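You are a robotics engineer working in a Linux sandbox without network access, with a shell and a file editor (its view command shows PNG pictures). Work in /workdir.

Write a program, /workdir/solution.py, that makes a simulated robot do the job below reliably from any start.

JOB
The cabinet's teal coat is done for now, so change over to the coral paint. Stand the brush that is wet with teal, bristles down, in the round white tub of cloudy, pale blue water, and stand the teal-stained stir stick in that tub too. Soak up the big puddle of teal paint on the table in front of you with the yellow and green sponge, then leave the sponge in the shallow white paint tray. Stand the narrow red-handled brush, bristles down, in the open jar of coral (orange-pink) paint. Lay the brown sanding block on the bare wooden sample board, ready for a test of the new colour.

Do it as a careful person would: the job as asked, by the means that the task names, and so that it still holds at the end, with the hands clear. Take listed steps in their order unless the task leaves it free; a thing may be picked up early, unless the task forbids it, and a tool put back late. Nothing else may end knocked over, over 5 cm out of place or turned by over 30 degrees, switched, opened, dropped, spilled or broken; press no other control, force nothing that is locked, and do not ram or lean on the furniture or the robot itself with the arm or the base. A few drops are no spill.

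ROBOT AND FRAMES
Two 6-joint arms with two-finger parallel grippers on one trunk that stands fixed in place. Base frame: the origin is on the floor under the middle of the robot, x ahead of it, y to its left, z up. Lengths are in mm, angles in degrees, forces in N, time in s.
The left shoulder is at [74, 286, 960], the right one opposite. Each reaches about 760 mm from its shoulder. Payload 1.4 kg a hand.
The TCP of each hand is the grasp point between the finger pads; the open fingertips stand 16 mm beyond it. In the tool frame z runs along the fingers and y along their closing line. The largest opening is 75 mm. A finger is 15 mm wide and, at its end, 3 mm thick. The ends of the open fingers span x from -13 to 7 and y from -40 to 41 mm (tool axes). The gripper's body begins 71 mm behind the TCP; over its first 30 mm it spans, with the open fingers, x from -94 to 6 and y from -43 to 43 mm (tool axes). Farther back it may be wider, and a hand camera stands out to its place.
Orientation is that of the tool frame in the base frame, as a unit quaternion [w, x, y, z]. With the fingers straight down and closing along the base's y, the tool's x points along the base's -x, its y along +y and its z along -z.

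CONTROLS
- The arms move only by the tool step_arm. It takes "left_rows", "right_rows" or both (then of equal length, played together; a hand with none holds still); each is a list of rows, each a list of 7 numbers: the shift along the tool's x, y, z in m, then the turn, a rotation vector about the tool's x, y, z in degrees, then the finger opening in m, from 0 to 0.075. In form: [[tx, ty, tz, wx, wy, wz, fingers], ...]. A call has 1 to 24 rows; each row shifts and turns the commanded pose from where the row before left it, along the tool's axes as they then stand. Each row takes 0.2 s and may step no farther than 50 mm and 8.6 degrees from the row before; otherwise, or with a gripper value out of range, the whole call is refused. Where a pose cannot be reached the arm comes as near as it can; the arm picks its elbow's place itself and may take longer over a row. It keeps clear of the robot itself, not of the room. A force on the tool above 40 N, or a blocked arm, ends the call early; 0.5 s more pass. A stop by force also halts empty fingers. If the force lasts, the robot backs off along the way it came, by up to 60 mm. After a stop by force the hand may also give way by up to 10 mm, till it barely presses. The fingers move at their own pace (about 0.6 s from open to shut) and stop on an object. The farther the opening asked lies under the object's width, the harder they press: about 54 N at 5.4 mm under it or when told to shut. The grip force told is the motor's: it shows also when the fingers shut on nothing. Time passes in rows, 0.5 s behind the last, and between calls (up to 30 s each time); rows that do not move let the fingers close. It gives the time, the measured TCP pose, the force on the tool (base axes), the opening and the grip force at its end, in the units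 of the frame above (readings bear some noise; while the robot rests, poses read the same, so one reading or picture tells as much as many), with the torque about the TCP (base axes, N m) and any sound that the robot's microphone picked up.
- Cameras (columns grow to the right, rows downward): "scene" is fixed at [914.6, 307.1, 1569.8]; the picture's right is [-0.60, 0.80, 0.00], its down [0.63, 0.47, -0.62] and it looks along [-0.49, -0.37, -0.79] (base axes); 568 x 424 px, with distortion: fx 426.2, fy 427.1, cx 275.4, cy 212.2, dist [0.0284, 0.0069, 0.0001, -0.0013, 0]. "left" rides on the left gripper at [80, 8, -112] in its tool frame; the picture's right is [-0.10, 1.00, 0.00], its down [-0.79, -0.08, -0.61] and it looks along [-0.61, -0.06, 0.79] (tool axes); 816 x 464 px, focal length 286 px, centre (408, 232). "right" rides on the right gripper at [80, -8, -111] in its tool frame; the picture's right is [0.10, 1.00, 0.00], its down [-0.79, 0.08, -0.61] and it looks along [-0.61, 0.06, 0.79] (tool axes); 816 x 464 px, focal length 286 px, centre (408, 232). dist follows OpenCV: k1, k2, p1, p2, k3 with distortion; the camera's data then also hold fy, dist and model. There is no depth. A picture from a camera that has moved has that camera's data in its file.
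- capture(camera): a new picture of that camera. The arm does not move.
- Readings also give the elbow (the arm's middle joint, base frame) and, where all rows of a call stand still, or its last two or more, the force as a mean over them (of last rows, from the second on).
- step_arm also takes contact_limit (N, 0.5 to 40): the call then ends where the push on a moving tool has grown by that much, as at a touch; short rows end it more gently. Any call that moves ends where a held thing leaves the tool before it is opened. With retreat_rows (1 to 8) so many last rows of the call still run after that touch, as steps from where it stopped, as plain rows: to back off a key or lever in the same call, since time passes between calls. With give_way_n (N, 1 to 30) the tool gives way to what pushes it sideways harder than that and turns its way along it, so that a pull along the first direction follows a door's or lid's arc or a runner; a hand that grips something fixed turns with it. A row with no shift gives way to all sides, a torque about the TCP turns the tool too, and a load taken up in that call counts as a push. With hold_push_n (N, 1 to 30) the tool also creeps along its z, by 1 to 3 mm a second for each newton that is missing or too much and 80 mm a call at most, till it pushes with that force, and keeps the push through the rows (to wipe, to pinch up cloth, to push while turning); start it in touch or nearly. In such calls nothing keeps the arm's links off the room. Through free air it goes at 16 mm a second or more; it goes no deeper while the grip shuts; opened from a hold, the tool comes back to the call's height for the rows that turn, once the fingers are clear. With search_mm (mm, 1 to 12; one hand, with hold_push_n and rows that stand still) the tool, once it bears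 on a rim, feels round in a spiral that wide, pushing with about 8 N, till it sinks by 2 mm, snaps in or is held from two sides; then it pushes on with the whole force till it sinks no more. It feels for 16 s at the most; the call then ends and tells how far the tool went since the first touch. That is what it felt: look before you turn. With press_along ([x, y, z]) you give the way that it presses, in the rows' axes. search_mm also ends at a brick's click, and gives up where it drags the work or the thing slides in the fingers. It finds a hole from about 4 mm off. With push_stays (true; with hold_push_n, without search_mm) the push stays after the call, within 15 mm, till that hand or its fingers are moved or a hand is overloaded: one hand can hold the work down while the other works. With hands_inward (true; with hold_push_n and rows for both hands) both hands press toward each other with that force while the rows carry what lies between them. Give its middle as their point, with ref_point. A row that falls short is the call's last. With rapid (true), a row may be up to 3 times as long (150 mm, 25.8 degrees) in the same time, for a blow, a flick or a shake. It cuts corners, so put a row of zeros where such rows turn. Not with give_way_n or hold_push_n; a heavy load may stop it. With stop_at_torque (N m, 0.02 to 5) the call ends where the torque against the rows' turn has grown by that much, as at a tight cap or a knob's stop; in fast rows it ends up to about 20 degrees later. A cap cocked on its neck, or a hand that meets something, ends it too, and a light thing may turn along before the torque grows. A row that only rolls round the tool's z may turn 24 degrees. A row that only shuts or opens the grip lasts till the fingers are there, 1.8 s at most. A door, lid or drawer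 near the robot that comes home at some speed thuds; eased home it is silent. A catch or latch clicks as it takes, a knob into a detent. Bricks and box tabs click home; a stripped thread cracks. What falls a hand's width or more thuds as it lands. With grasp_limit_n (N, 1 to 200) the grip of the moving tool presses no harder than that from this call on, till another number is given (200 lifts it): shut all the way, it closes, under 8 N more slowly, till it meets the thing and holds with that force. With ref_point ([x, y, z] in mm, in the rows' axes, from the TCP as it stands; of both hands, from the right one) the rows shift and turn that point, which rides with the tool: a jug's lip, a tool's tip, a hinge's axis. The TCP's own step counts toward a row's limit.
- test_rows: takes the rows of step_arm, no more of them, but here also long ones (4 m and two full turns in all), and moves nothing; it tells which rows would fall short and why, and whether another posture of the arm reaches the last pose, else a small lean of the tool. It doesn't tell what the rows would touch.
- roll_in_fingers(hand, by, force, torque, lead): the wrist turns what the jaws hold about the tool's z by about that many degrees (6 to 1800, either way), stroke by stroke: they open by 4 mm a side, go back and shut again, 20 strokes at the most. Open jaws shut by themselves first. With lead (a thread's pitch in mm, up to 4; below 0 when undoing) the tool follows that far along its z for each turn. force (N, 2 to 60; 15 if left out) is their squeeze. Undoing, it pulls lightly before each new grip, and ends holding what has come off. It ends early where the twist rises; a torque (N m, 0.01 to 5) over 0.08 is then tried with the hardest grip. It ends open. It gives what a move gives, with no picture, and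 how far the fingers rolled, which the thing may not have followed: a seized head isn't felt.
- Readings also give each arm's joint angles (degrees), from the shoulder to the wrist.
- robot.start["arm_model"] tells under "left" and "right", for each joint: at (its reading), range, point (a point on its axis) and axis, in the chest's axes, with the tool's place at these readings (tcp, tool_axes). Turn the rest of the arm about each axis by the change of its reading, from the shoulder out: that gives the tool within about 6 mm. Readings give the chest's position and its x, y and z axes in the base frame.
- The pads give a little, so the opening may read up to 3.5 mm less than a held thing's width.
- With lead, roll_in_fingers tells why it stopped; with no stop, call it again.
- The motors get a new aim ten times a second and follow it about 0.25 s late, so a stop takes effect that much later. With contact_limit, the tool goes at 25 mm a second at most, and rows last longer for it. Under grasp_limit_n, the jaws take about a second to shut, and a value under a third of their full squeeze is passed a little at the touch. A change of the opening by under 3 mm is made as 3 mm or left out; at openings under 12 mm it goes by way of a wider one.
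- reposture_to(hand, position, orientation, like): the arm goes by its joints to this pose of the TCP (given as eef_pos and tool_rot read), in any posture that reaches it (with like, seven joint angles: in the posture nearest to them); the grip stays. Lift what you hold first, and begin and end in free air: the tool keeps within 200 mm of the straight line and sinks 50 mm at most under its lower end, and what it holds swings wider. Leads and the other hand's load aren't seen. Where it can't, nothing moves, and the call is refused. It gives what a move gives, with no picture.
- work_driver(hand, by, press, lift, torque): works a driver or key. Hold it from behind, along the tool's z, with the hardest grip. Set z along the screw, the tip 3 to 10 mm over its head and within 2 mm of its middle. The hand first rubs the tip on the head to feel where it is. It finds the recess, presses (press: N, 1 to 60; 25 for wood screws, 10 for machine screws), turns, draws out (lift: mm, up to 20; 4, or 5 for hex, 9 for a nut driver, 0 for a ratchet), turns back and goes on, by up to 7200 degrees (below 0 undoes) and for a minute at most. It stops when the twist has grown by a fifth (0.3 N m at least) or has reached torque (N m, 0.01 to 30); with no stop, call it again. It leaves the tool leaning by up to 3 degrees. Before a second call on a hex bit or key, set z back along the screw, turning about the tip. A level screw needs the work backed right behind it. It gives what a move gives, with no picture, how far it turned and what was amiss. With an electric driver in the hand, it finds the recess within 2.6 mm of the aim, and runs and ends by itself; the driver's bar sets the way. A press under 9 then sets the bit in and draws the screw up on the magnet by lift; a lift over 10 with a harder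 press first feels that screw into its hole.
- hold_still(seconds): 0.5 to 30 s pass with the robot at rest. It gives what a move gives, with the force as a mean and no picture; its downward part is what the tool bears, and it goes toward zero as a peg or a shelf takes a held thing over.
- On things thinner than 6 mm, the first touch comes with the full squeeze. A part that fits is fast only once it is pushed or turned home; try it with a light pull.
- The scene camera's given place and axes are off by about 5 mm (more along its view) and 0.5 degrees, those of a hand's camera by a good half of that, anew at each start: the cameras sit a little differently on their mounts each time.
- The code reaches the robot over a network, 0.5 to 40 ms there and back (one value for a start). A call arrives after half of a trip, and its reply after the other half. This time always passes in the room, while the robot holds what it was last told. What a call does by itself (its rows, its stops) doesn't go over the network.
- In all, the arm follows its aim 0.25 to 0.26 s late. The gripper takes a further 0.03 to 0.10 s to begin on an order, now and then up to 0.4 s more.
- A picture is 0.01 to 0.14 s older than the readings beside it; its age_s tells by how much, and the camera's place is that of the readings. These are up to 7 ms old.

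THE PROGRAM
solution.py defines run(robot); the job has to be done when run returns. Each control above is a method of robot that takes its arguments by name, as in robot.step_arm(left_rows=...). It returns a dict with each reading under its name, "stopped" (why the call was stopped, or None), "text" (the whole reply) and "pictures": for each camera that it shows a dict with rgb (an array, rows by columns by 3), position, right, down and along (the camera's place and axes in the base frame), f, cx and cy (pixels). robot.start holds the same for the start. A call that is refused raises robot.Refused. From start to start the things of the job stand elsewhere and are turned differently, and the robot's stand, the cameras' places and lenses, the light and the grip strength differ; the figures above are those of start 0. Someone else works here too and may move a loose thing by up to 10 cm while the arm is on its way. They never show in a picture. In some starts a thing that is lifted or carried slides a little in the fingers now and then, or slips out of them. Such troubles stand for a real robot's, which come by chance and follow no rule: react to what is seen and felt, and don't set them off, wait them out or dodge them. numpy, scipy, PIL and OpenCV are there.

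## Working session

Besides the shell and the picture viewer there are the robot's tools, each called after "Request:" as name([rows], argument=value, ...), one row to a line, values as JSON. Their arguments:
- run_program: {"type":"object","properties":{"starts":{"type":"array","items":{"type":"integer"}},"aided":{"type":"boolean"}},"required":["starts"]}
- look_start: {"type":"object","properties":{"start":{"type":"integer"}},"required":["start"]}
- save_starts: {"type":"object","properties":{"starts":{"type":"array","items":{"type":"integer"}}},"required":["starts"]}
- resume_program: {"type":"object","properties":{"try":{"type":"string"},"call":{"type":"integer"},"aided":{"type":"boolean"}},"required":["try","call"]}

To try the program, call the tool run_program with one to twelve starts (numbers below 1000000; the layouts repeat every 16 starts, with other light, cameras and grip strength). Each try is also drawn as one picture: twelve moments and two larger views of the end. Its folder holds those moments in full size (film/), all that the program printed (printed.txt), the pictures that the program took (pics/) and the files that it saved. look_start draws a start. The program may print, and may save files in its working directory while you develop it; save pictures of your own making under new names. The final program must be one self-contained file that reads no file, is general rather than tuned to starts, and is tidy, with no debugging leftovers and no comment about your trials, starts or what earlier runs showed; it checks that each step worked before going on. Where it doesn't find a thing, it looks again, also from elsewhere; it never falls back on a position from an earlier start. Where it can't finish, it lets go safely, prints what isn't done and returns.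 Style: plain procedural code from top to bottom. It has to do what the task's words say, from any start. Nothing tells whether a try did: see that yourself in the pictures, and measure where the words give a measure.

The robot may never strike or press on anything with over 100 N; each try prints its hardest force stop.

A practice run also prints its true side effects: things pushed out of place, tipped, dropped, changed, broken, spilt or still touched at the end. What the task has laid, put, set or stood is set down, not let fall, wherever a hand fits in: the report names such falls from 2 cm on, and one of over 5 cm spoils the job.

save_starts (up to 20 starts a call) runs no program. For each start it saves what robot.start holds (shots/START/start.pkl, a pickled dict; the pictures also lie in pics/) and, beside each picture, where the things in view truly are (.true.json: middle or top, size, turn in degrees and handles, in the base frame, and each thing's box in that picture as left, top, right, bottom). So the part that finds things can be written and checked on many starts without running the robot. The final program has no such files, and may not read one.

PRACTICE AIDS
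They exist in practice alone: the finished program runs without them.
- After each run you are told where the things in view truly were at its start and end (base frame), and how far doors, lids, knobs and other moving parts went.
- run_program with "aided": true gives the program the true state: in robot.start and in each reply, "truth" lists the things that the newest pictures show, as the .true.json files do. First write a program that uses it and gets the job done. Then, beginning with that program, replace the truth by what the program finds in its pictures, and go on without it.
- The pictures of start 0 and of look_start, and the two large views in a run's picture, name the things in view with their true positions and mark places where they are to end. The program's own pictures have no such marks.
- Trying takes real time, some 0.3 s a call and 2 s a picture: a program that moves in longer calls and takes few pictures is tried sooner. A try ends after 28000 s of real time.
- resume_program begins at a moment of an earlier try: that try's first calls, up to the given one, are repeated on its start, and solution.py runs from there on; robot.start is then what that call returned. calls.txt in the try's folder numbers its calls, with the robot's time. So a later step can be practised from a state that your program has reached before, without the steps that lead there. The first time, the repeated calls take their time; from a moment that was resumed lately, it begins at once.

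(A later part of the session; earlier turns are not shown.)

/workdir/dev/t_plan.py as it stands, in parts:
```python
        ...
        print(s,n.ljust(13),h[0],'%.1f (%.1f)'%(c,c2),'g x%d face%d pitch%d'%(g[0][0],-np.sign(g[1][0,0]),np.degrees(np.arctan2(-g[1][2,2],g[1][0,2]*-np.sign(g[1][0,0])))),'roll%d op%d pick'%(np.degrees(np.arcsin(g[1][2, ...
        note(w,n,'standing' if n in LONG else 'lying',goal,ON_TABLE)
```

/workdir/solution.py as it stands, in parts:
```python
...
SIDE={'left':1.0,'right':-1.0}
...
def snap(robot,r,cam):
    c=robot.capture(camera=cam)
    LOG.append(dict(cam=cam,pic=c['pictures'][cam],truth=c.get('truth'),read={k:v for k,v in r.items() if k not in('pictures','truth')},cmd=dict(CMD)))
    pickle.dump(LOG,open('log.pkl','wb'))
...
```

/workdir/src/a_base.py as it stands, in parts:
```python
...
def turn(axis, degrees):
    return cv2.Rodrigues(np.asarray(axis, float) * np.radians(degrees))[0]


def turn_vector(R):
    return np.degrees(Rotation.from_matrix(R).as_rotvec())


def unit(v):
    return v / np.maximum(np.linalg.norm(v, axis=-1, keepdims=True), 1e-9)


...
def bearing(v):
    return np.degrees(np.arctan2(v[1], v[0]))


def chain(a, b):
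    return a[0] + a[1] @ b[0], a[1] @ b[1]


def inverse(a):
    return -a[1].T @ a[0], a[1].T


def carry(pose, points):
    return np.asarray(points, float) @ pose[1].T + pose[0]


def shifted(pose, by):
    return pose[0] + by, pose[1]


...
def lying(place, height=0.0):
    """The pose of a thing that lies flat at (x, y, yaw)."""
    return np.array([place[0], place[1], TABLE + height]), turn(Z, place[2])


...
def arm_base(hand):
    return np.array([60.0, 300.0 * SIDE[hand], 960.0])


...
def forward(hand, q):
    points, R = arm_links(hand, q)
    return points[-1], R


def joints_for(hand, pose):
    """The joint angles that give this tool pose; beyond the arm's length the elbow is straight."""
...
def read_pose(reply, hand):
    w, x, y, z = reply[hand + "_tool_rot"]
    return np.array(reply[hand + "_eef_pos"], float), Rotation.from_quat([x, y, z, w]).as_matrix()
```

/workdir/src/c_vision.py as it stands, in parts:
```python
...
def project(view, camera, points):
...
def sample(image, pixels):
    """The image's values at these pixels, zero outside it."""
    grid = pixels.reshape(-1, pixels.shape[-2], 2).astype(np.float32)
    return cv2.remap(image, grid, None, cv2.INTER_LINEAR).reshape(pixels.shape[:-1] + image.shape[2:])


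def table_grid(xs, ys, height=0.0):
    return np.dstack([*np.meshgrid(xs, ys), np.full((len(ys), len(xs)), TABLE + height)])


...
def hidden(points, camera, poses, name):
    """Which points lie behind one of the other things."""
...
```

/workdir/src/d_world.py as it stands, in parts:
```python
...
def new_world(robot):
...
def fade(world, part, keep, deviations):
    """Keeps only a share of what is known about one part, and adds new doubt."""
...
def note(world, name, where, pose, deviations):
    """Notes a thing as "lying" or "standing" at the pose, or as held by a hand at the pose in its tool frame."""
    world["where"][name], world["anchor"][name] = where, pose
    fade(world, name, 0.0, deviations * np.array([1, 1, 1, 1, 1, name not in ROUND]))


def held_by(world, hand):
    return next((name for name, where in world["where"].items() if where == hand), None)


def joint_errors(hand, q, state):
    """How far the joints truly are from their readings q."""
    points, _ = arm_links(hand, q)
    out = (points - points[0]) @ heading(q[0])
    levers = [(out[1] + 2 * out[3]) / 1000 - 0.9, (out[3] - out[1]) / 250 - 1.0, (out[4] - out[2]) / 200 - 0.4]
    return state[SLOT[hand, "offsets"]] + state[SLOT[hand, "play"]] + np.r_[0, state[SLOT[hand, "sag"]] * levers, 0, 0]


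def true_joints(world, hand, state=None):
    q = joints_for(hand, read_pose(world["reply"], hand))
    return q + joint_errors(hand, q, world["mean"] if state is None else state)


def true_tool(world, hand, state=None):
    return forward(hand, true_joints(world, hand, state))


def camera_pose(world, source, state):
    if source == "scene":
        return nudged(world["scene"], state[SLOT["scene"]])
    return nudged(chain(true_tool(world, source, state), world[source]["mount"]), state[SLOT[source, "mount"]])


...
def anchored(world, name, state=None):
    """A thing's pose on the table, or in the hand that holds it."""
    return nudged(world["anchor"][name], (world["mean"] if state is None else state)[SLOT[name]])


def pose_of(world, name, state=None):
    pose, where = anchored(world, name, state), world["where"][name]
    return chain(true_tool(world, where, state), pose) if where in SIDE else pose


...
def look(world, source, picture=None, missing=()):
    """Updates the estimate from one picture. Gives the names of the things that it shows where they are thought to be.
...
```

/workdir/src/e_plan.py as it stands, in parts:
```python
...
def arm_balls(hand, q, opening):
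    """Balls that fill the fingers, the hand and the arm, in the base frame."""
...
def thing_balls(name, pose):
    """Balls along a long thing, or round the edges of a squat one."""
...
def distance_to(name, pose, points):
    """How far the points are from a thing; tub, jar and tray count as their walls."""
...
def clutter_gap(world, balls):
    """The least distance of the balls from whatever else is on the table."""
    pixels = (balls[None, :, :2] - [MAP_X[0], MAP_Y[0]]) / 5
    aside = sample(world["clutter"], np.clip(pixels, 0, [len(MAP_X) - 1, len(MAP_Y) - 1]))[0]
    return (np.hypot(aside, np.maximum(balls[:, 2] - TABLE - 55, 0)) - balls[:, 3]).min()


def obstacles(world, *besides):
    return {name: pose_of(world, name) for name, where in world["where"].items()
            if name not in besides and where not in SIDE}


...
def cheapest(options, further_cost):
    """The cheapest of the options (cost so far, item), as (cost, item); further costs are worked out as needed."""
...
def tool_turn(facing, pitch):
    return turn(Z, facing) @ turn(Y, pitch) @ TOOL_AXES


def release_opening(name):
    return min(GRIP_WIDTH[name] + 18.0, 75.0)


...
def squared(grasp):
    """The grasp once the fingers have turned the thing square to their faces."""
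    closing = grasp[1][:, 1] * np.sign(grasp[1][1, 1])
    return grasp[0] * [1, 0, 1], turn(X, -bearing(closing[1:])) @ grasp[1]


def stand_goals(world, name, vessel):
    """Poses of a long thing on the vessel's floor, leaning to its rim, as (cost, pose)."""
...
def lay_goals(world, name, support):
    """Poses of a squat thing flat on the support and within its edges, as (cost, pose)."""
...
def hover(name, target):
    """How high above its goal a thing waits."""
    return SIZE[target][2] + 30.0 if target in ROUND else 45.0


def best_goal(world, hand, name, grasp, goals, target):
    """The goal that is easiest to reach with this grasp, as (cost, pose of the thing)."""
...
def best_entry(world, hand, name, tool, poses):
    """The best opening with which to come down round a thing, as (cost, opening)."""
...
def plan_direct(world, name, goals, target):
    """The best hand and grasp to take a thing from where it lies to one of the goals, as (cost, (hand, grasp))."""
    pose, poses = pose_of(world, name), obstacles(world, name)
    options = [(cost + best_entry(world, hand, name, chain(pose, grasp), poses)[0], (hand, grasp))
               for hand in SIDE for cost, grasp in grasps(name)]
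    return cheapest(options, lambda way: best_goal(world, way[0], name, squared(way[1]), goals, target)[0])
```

```bash
cd /workdir; cat > src/f_motion.py <<'E'
# ---------------------------------------------------------------- moving

# how far each joint trails its command while it turns
FRICTION = np.array([0.2, 0.7, 0.55, 0.42, 0.4, 0.3])


def apart(a, b):
    """Distance and angle between two poses."""
    return np.linalg.norm(a[0] - b[0]), np.linalg.norm(turn_vector(a[1].T @ b[1]))


def between(a, b, share):
    return a[0] + share * (b[0] - a[0]), a[1] @ turn(turn_vector(a[1].T @ b[1]), share)


def play(world, hand, poses, **options):
    """Commands the poses, as the arm reads them. Gives the reason for a stop, or None."""
    arm, rows = world[hand], []
    for pose in poses:
        start, count = arm["aim"], int(max(np.divide(apart(arm["aim"], pose), (49, 8.4)))) + 1
        for k in range(count):
            step = between(start, pose, (k + 1) / count)
            shift, R = chain(inverse(arm["aim"]), step)
            rows.append(np.r_[shift / 1000, turn_vector(R), arm["grip"] / 1000].tolist())
            arm["aim"] = step
    for first in range(0, len(rows), 24):
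        world["reply"] = world["robot"].step_arm(**{hand + "_rows": rows[first:first + 24]}, **options)
        if world["reply"]["stopped"]:
            arm["aim"], arm["lead"] = read_pose(world["reply"], hand), np.zeros(6)
            return world["reply"]["stopped"]
    return None


def command_for(world, hand, q):
    return forward(hand, q - joint_errors(hand, q, world["mean"]) + world[hand]["lead"])


def follow(world, hand, path):
    """Goes through these true joint angles, leading each joint by its friction."""
    arm, q, poses = world[hand], true_joints(world, hand), []
    keep = np.exp(-np.abs(path[-1] - q).max() / 40)
    fade(world, (hand, "play"), keep, np.sqrt(1 - keep**2) * np.array(PARTS[hand, "play"]))
    for before, after in zip([q, *path], path):
        arm["lead"] = np.clip(arm["lead"] + 4 * (after - before), -FRICTION, FRICTION)
        poses.append(command_for(world, hand, after))
    return play(world, hand, poses)


def within_limits(world, hand, tool):
    offsets = world["mean"][SLOT[hand, "offsets"]]
    return np.clip(joints_for(hand, tool), JOINT_LOW + offsets - 1, JOINT_HIGH + offsets + 1)


def eased(count):
    """Shares of a way that begin and end gently."""
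    shares = np.linspace(0, 1, count + 1)[1:]
    return 0.35 * shares + 0.65 * (1 - np.cos(np.pi * shares)) / 2


def line(world, hand, tool, step=12.0):
    """Moves the tool straight to the pose."""
    start = true_tool(world, hand)
    count = int(max(np.divide(apart(start, tool), (step, 4)))) + 2
    return follow(world, hand, [within_limits(world, hand, between(start, tool, share)) for share in eased(count)])


def settle(world, hand, tool, tries=3):
    """Corrects the command until the tool rests at the pose. Gives the distance that is left."""
    arm, q = world[hand], within_limits(world, hand, tool)
    for _ in range(tries):
        if (np.array(apart(true_tool(world, hand), tool)) < (1.3, 0.8)).all():
            break
        error = q - true_joints(world, hand)
        arm["lead"] = np.where(arm["lead"] * error > 0, arm["lead"] + error,
                               np.clip(arm["lead"] + 4 * error, -FRICTION, FRICTION))
        if play(world, hand, [command_for(world, hand, q)]):
            break
    return apart(true_tool(world, hand), tool)[0]


def set_grip(world, hand, opening, **options):
    world[hand]["grip"] = opening
    play(world, hand, [world[hand]["aim"]] * 2, **options)
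    return world["reply"][hand + "_opening"]


def joint_path(hand, stops):
    """Rows of joint angles from the first of the stops through the others."""
    rows = [max(np.divide(apart(forward(hand, a), forward(hand, b)), (28, 5.5)).max(), np.abs(b - a).max() / 6) + 1e-3
            for a, b in zip(stops, stops[1:])]
    way = np.r_[0, np.cumsum(rows)]
    return np.array([np.interp(eased(int(way[-1]) + 2) * way[-1], way, joint) for joint in np.transpose(stops)]).T


def travel(world, hand, tool):
    """Goes to the pose by the way that keeps best clear of everything."""
    name, poses = held_by(world, hand), obstacles(world)
    start, opening = true_tool(world, hand), world["reply"][hand + "_opening"]
    other = next(side for side in SIDE if side != hand)
    neighbour = arm_balls(other, true_joints(world, other), 75)[2 * len(FINGER_BALLS):]

    def risk(path):
        gaps = []
        for q in path[1:-1]:
            balls = arm_balls(hand, q, opening)
            if name:
                balls = np.vstack([balls, thing_balls(name, chain(forward(hand, q), anchored(world, name)))])
            spans = np.linalg.norm(balls[:, None, :3] - neighbour[:, :3], axis=2) - balls[:, 3:] - neighbour[:, 3]
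            gaps.append(min(gap(balls, poses), (balls[:, 2] - balls[:, 3]).min() - TABLE, spans.min() - 20,
                            clutter_gap(world, balls) + 15))
        return 12 * np.exp(-np.clip(gaps, -60, None) / 12).sum()

    def raised(pose, up, back):
        return within_limits(world, hand, shifted(pose, up * Z + back * unit((arm_base(hand) - pose[0]) * [1, 1, 0])))

    detours = [(0, 0), (60, 0), (130, 0), (60, 110), (180, 110)]
    paths = [joint_path(hand, [true_joints(world, hand), raised(start, *first), raised(tool, *last), raised(tool, 0, 0)])
             for first in detours for last in detours]
    return follow(world, hand, list(cheapest([(0.1 * len(path), path) for path in paths], risk)[1]))


def park(world, hand):
    """Takes the arm out of the way, to where its camera overlooks the table."""
    tool = np.array([230.0, 470.0 * SIDE[hand], 1000.0]), tool_turn(30 * SIDE[hand], 80)
    if apart(true_tool(world, hand), tool)[0] > 40:
        travel(world, hand, tool)
E
cat > src/g_task.py <<'E'
# ---------------------------------------------------------------- finding the things

SEARCH_ORDER = [WET, SPONGE, BLOCK, BOARD, NARROW, TUB, JAR, TRAY, STICK]


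def missing(world):
    return [name for name in SEARCH_ORDER if name not in world["where"]]


def covered(world, camera, points, margin):
    """Which points of the table are under, beside or behind one of the known things."""
    poses = obstacles(world)
    near = [distance_to(name, pose, points) < margin for name, pose in poses.items()]
    near += [np.linalg.norm(points - pose[0], axis=1) < SIZE[name][0] / 2 for name, pose in poses.items()
             if name in (*ROUND, TRAY)]
    return np.any(near, 0) | hidden(points, camera, poses, None)


def map_clutter(world):
    """Notes how far each spot of the table is from anything but the things of the job."""
    view, camera = world["view"], camera_pose(world, "scene", world["mean"])
    grid = table_grid(MAP_X, MAP_Y, 12)
    pixels = project(view, camera, grid)
    light = sample(view["levels"], pixels)[..., 0]
    odd = (light > 0) & ((sample(view["grey"], pixels) < 0.3) | (light < 0.5)) & (grid[..., 0] > 400)
    odd &= (sample(view["teal"], pixels) < 0.2) & ~covered(world, camera, grid.reshape(-1, 3), 20).reshape(odd.shape)
    odd = cv2.morphologyEx(np.uint8(odd), cv2.MORPH_OPEN, np.ones((3, 3)))
    world["clutter"] = 5 * cv2.distanceTransform(1 - odd, cv2.DIST_L2, 5)


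def locate(world, name):
    """Makes sure where a thing lies, looking from more and more places."""
    if name in look(world, "scene", missing=missing(world)):
        return True
    for hand in SIDE:
        park(world, hand)
    if name in look(world, "scene", missing=[*missing(world), name]):
        return True
    return False


# ---------------------------------------------------------------- picking and placing

def take(world, hand, name, grasp):
    """Grips a lying thing and lifts it. False if it wasn't where expected or didn't come along."""
    planned = pose_of(world, name)
    tool = chain(planned, grasp)
    up = unit(Z - tool[1][2, 1] * tool[1][:, 1])
    world[hand]["grip"] = 75.0
    travel(world, hand, shifted(tool, (SIZE[name][2] + 65) * up))
    for last in (False, True):
        fade(world, name, 1.0, ON_TABLE / 5)
        if name not in look(world, hand) or (np.array(apart(pose_of(world, name), planned)) > (22, 8)).any():
            line(world, hand, shifted(true_tool(world, hand), 70 * last * Z))
            return False
        tool = chain(pose_of(world, name), grasp)
        above = shifted(tool, (SIZE[name][2] + 8) * up)
        if not last:
            line(world, hand, above)
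    world[hand]["grip"] = best_entry(world, hand, name, tool, obstacles(world, name))[1] or 75.0
    line(world, hand, above)
    settle(world, hand, above)
    low = shifted(tool, -2.0 * (name in LONG) * Z)
    line(world, hand, low, 6)
    settle(world, hand, low, 2)
    opening = set_grip(world, hand, 0.0, grasp_limit_n=SQUEEZE[name])
    note(world, name, hand, inverse(squared(grasp)), IN_HAND)
    line(world, hand, shifted(tool, 70 * Z))
    look(world, hand)
    look(world, "scene")
    return holds(world, hand, name)


def holds(world, hand, name):
    return world["reply"][hand + "_opening"] > GRIP_WIDTH[name] * 0.45


def goals_for(world, name, target):
    return stand_goals(world, name, target) if target in ROUND else lay_goals(world, name, target)


def put(world, hand, name, target):
    grasp = inverse(anchored(world, name))
    goal = best_goal(world, hand, name, grasp, goals_for(world, name, target), target)[1]
    relative = chain(inverse(pose_of(world, target)), goal)
    travel(world, hand, shifted(chain(goal, grasp), hover(name, target) * Z))
    look(world, "scene")
    look(world, hand)
    goal = chain(pose_of(world, target), relative)
    tool = chain(goal, inverse(anchored(world, name)))
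    line(world, hand, shifted(tool, 15 * Z))
    settle(world, hand, shifted(tool, 15 * Z))
    line(world, hand, shifted(tool, -3 * Z), 5)
    set_grip(world, hand, release_opening(name))
    if target in ROUND:
        note(world, name, "standing", goal, np.array([5.0, 8, 8, 15, 8, 8]))
        line(world, hand, shifted(tool, -60 * tool[1][:, 2]))
    else:
        note(world, name, "laid", goal, ON_TABLE)
        line(world, hand, shifted(tool, 50 * Z))
    park(world, hand)
    look(world, "scene")
    return True


def pick(world, name, target):
    for _ in range(5):
        if locate(world, name):
            way = plan_direct(world, name, goals_for(world, name, target), target)[1]
            if way and take(world, way[0], name, way[1]):
                return way[0]
    return None


def puddle_cells(world, source):
    view, camera = world["view"], camera_pose(world, source, world["mean"])
    grid = table_grid(np.arange(280, 700, 2.0), np.arange(-400, 250, 2.0))
    teal = sample(view["teal"], project(view, camera, grid)) > 0.5
    teal &= ~covered(world, camera, grid.reshape(-1, 3), 10).reshape(teal.shape)
    count, labels, stats, _ = cv2.connectedComponentsWithStats(np.uint8(teal))
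    return grid[labels == 1 + stats[1:, 4].argmax()] if count > 1 else np.zeros((0, 3))


def soak(world, hand):
    look(world, "scene")
    middle = world["puddle"].mean(0)
    grasp = inverse(anchored(world, SPONGE))
    goal = best_goal(world, hand, SPONGE, grasp, [(0, lying([*middle[:2], yaw])) for yaw in range(0, 360, 10)], TRAY)[1]
    tool = chain(goal, grasp)
    travel(world, hand, shifted(tool, 45 * Z))
    for depth in (0, 5, 10):
        line(world, hand, shifted(tool, -depth * Z), 6)
        world["reply"] = world["robot"].hold_still(seconds=1.5)
        line(world, hand, shifted(tool, 45 * Z))
        travel(world, hand, shifted(tool, np.array([-40, -100, 130])))
        look(world, "scene")
        look(world, hand)
        travel(world, hand, shifted(tool, 45 * Z))


def run(robot):
    world = new_world(robot)
    look(world, "scene", robot.start["pictures"]["scene"], missing(world))
    map_clutter(world)
    world["puddle"] = puddle_cells(world, "scene")
    for hand in SIDE:
        look(world, hand, robot.start["pictures"][hand], missing(world))
    for hand in SIDE:
        park(world, hand)
    for name, target in ((WET, TUB), (STICK, TUB), (SPONGE, TRAY), (NARROW, JAR), (BLOCK, BOARD)):
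        hand = pick(world, name, target)
        if hand:
            if name == SPONGE:
                soak(world, hand)
            put(world, hand, name, target)
E
cat > dev/wrap.py <<'E'


# ---- practice logging
import pickle as _pickle, time as _time, traceback as _tb
_TN={'wet paint brush':WET,'used stir stick':STICK,'wax sponge':SPONGE,'narrow paint brush':NARROW,'sanding block':BLOCK,'brush water tub':TUB,'white paint tray':TRAY,'coral paint jar':JAR,'bare sample board':BOARD}
np.set_printoptions(precision=1,suppress=True,linewidth=200)
_S={'n':0,'truth':{},'calls':[],'depth':0,'pics':0}
_F=open('log.txt','w')
def _log(*a): print(' '*_S['depth']+' '.join(str(x) for x in a),file=_F,flush=True)
def _tr(n):
    t=_S['truth'].get(n)
    if not t: return ''
    return 'TRUE c%s yaw %s tilt %s z %s'%(t['centre'],t.get('yaw'),t.get('tilt'),t.get('foot_top_z',t.get('top_z')))
def _est(w,n):
    if n not in w['where']: return 'unknown'
    p=pose_of(w,n);return 'EST %s c%s yaw %.0f tilt %.0f'%(w['where'][n],carry(p,[0,0,SIZE[n][2]/2]),bearing(p[1][:,0]),np.degrees(np.arccos(np.clip(p[1][2,2],-1,1))))
class _R:
    def __init__(s,r): s.r=r;s.start=r.start;s.Refused=r.Refused
    def __getattr__(s,k):
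        def f(**kw):
            r=getattr(s.r,k)(**kw);_S['n']+=1
            for t in r.get('truth') or []:
                if t['name'] in _TN: _S['truth'][_TN[t['name']]]=t
            _S['calls'].append((k,kw,r))
            if r.get('stopped'): _log('!!STOP call',_S['n'],r['stopped'],'|',r['text'][:300].replace('\n',' '))
            for l in r['text'].split('\n'):
                if 'sound' in l or 'heard' in l or 'thud' in l: _log('!!SOUND call',_S['n'],l[:200])
            return r
        return f
def _wrap(name,show=None):
    if name not in globals(): return
    g=globals()[name]
    def f(w,*a,**k):
        _S['depth']+=1
        try: r=g(w,*a,**k)
        finally: _S['depth']-=1
        _log('#%d t%.0f'%(_S['n'],w['reply']['time']),name,*[x for x in a if isinstance(x,(str,float,int))],show(w,r,*a) if show else '-> %s'%(r,))
        return r
    globals()[name]=f
def _mv(w,r,h,tool,*a):
    t=true_tool(w,h);n=held_by(w,h)
    return 'to %s err %s %.1fdeg F%s op %.1f/%.0fN %s'%(tool[0],t[0]-tool[0],apart(t,tool)[1],np.array(w['reply'][h+'_ft_force']),w['reply'][h+'_opening'],w['reply'][h+'_finger_force'],(_est(w,n)+' '+_tr(n)) if n else '')
def _lk(w,r,src,*a):
    s=' '.join('%s %.2f/%.1f'%(n[:3]+n[-1],*g) for n,g in w['grades'].items() if g[1]>.1)
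    for n,wh in w['where'].items():
        if wh in SIDE or wh=='standing': s+='\n        '+n+' d%s '%w['mean'][SLOT[n]]+_est(w,n)+' '+_tr(n)
    return s
for _n in ('travel','line','settle'): _wrap(_n,_mv)
_wrap('look',_lk)
_wrap('set_grip',lambda w,r,h,*a:'-> %.1f %.0fN'%(r,w['reply'][h+'_finger_force']))
_wrap('take',lambda w,r,h,n,g,*a:'-> %s grasp %s %s'%(r,g[0],g[1][:,2]*10))
_wrap('put',lambda w,r,h,n,*a:'-> %s %s %s'%(r,_est(w,n),_tr(n)))
_wrap('search',lambda w,r,v,c,n,*a:'-> %s %s'%(None if r is None else (r[0],round(bearing(r[1][:,0]))),_tr(n)))
for _n in ('locate','pick','soak','relay','fetch','recover'): _wrap(_n)
_run=run
def run(robot):
    t0=_time.time()
    try: _run(_R(robot))
    except Exception: _log(_tb.format_exc());print(_tb.format_exc()[-700:])
    _pickle.dump((robot.start,_S['calls']),open('log.pkl','wb'))
    _log('END calls',_S['n'],'real',round(_time.time()-t0),'cpu',round(_time.process_time()))
E
cat > dev/build.sh <<'E'
#!/bin/bash
cd /workdir
python - "$@" <<'P'
import glob,sys
parts=[open(f).read().strip('\n') for f in sorted(glob.glob('src/*.py'))]
s='\n\n\n'.join(parts)+'\n'
if 'final' not in sys.argv: s+=open('dev/wrap.py').read()
compile(s,'solution.py','exec');open('solution.py','w').write(s);print(len(s.split('\n')),'lines')
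P
E
chmod +x dev/build.sh; dev/build.sh
```

```text
1208 lines
```

Request:
run_program(starts=[3], aided=true)

```text
start 3: the program ran to its end; ended at 262 s after 162 calls; force stops 0; side effects: none; picture: runs/007_start3/film.png
truly, at the start (base frame, mm): wet paint brush middle [400.0, -238.0, 727.0], turned -90.0 degrees; brush water tub middle [645.0, -77.0, 770.0], turned -88.0 degrees; used stir stick middle [468.0, -278.0, 722.0], turned 84.0 degrees; wax sponge middle [530.0, -232.0, 736.0]; white paint tray middle [670.0, -240.0, 730.0], turned -90.0 degrees; sanding block middle [469.0, 227.0, 735.0], turned 92.0 degrees; bare sample board middle [631.0, 260.0, 727.0], turned 177.0 degrees; narrow paint brush middle [400.0, 259.0, 725.0], turned -84.0 degrees; coral paint jar middle [666.0, 94.0, 754.0], turned -61.0 degrees
truly, at the end (base frame, mm): wet paint brush middle [685.0, -61.0, 818.0], turned -157.0 degrees; brush water tub middle [645.0, -77.0, 770.0], turned -88.0 degrees; used stir stick middle [655.0, -43.0, 813.0], turned -116.0 degrees; wax sponge middle [671.0, -239.0, 740.0]; white paint tray middle [673.0, -242.0, 730.0], turned -90.0 degrees; sanding block middle [635.0, 259.0, 749.0], turned 177.0 degrees; bare sample board middle [631.0, 260.0, 727.0], turned 177.0 degrees; narrow paint brush middle [709.0, 66.0, 814.0], turned 147.0 degrees; coral paint jar middle [666.0, 94.0, 754.0], turned -61.0 degrees; coral paint jar lid middle [450.0, 750.0, 727.0], turned -90.0 degrees
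truly, parts that move: hair dryer switch slides from 0 (shut) to 26 (open) mm: -0 at the start, -0 to -0 on the way, -0 at the end
```

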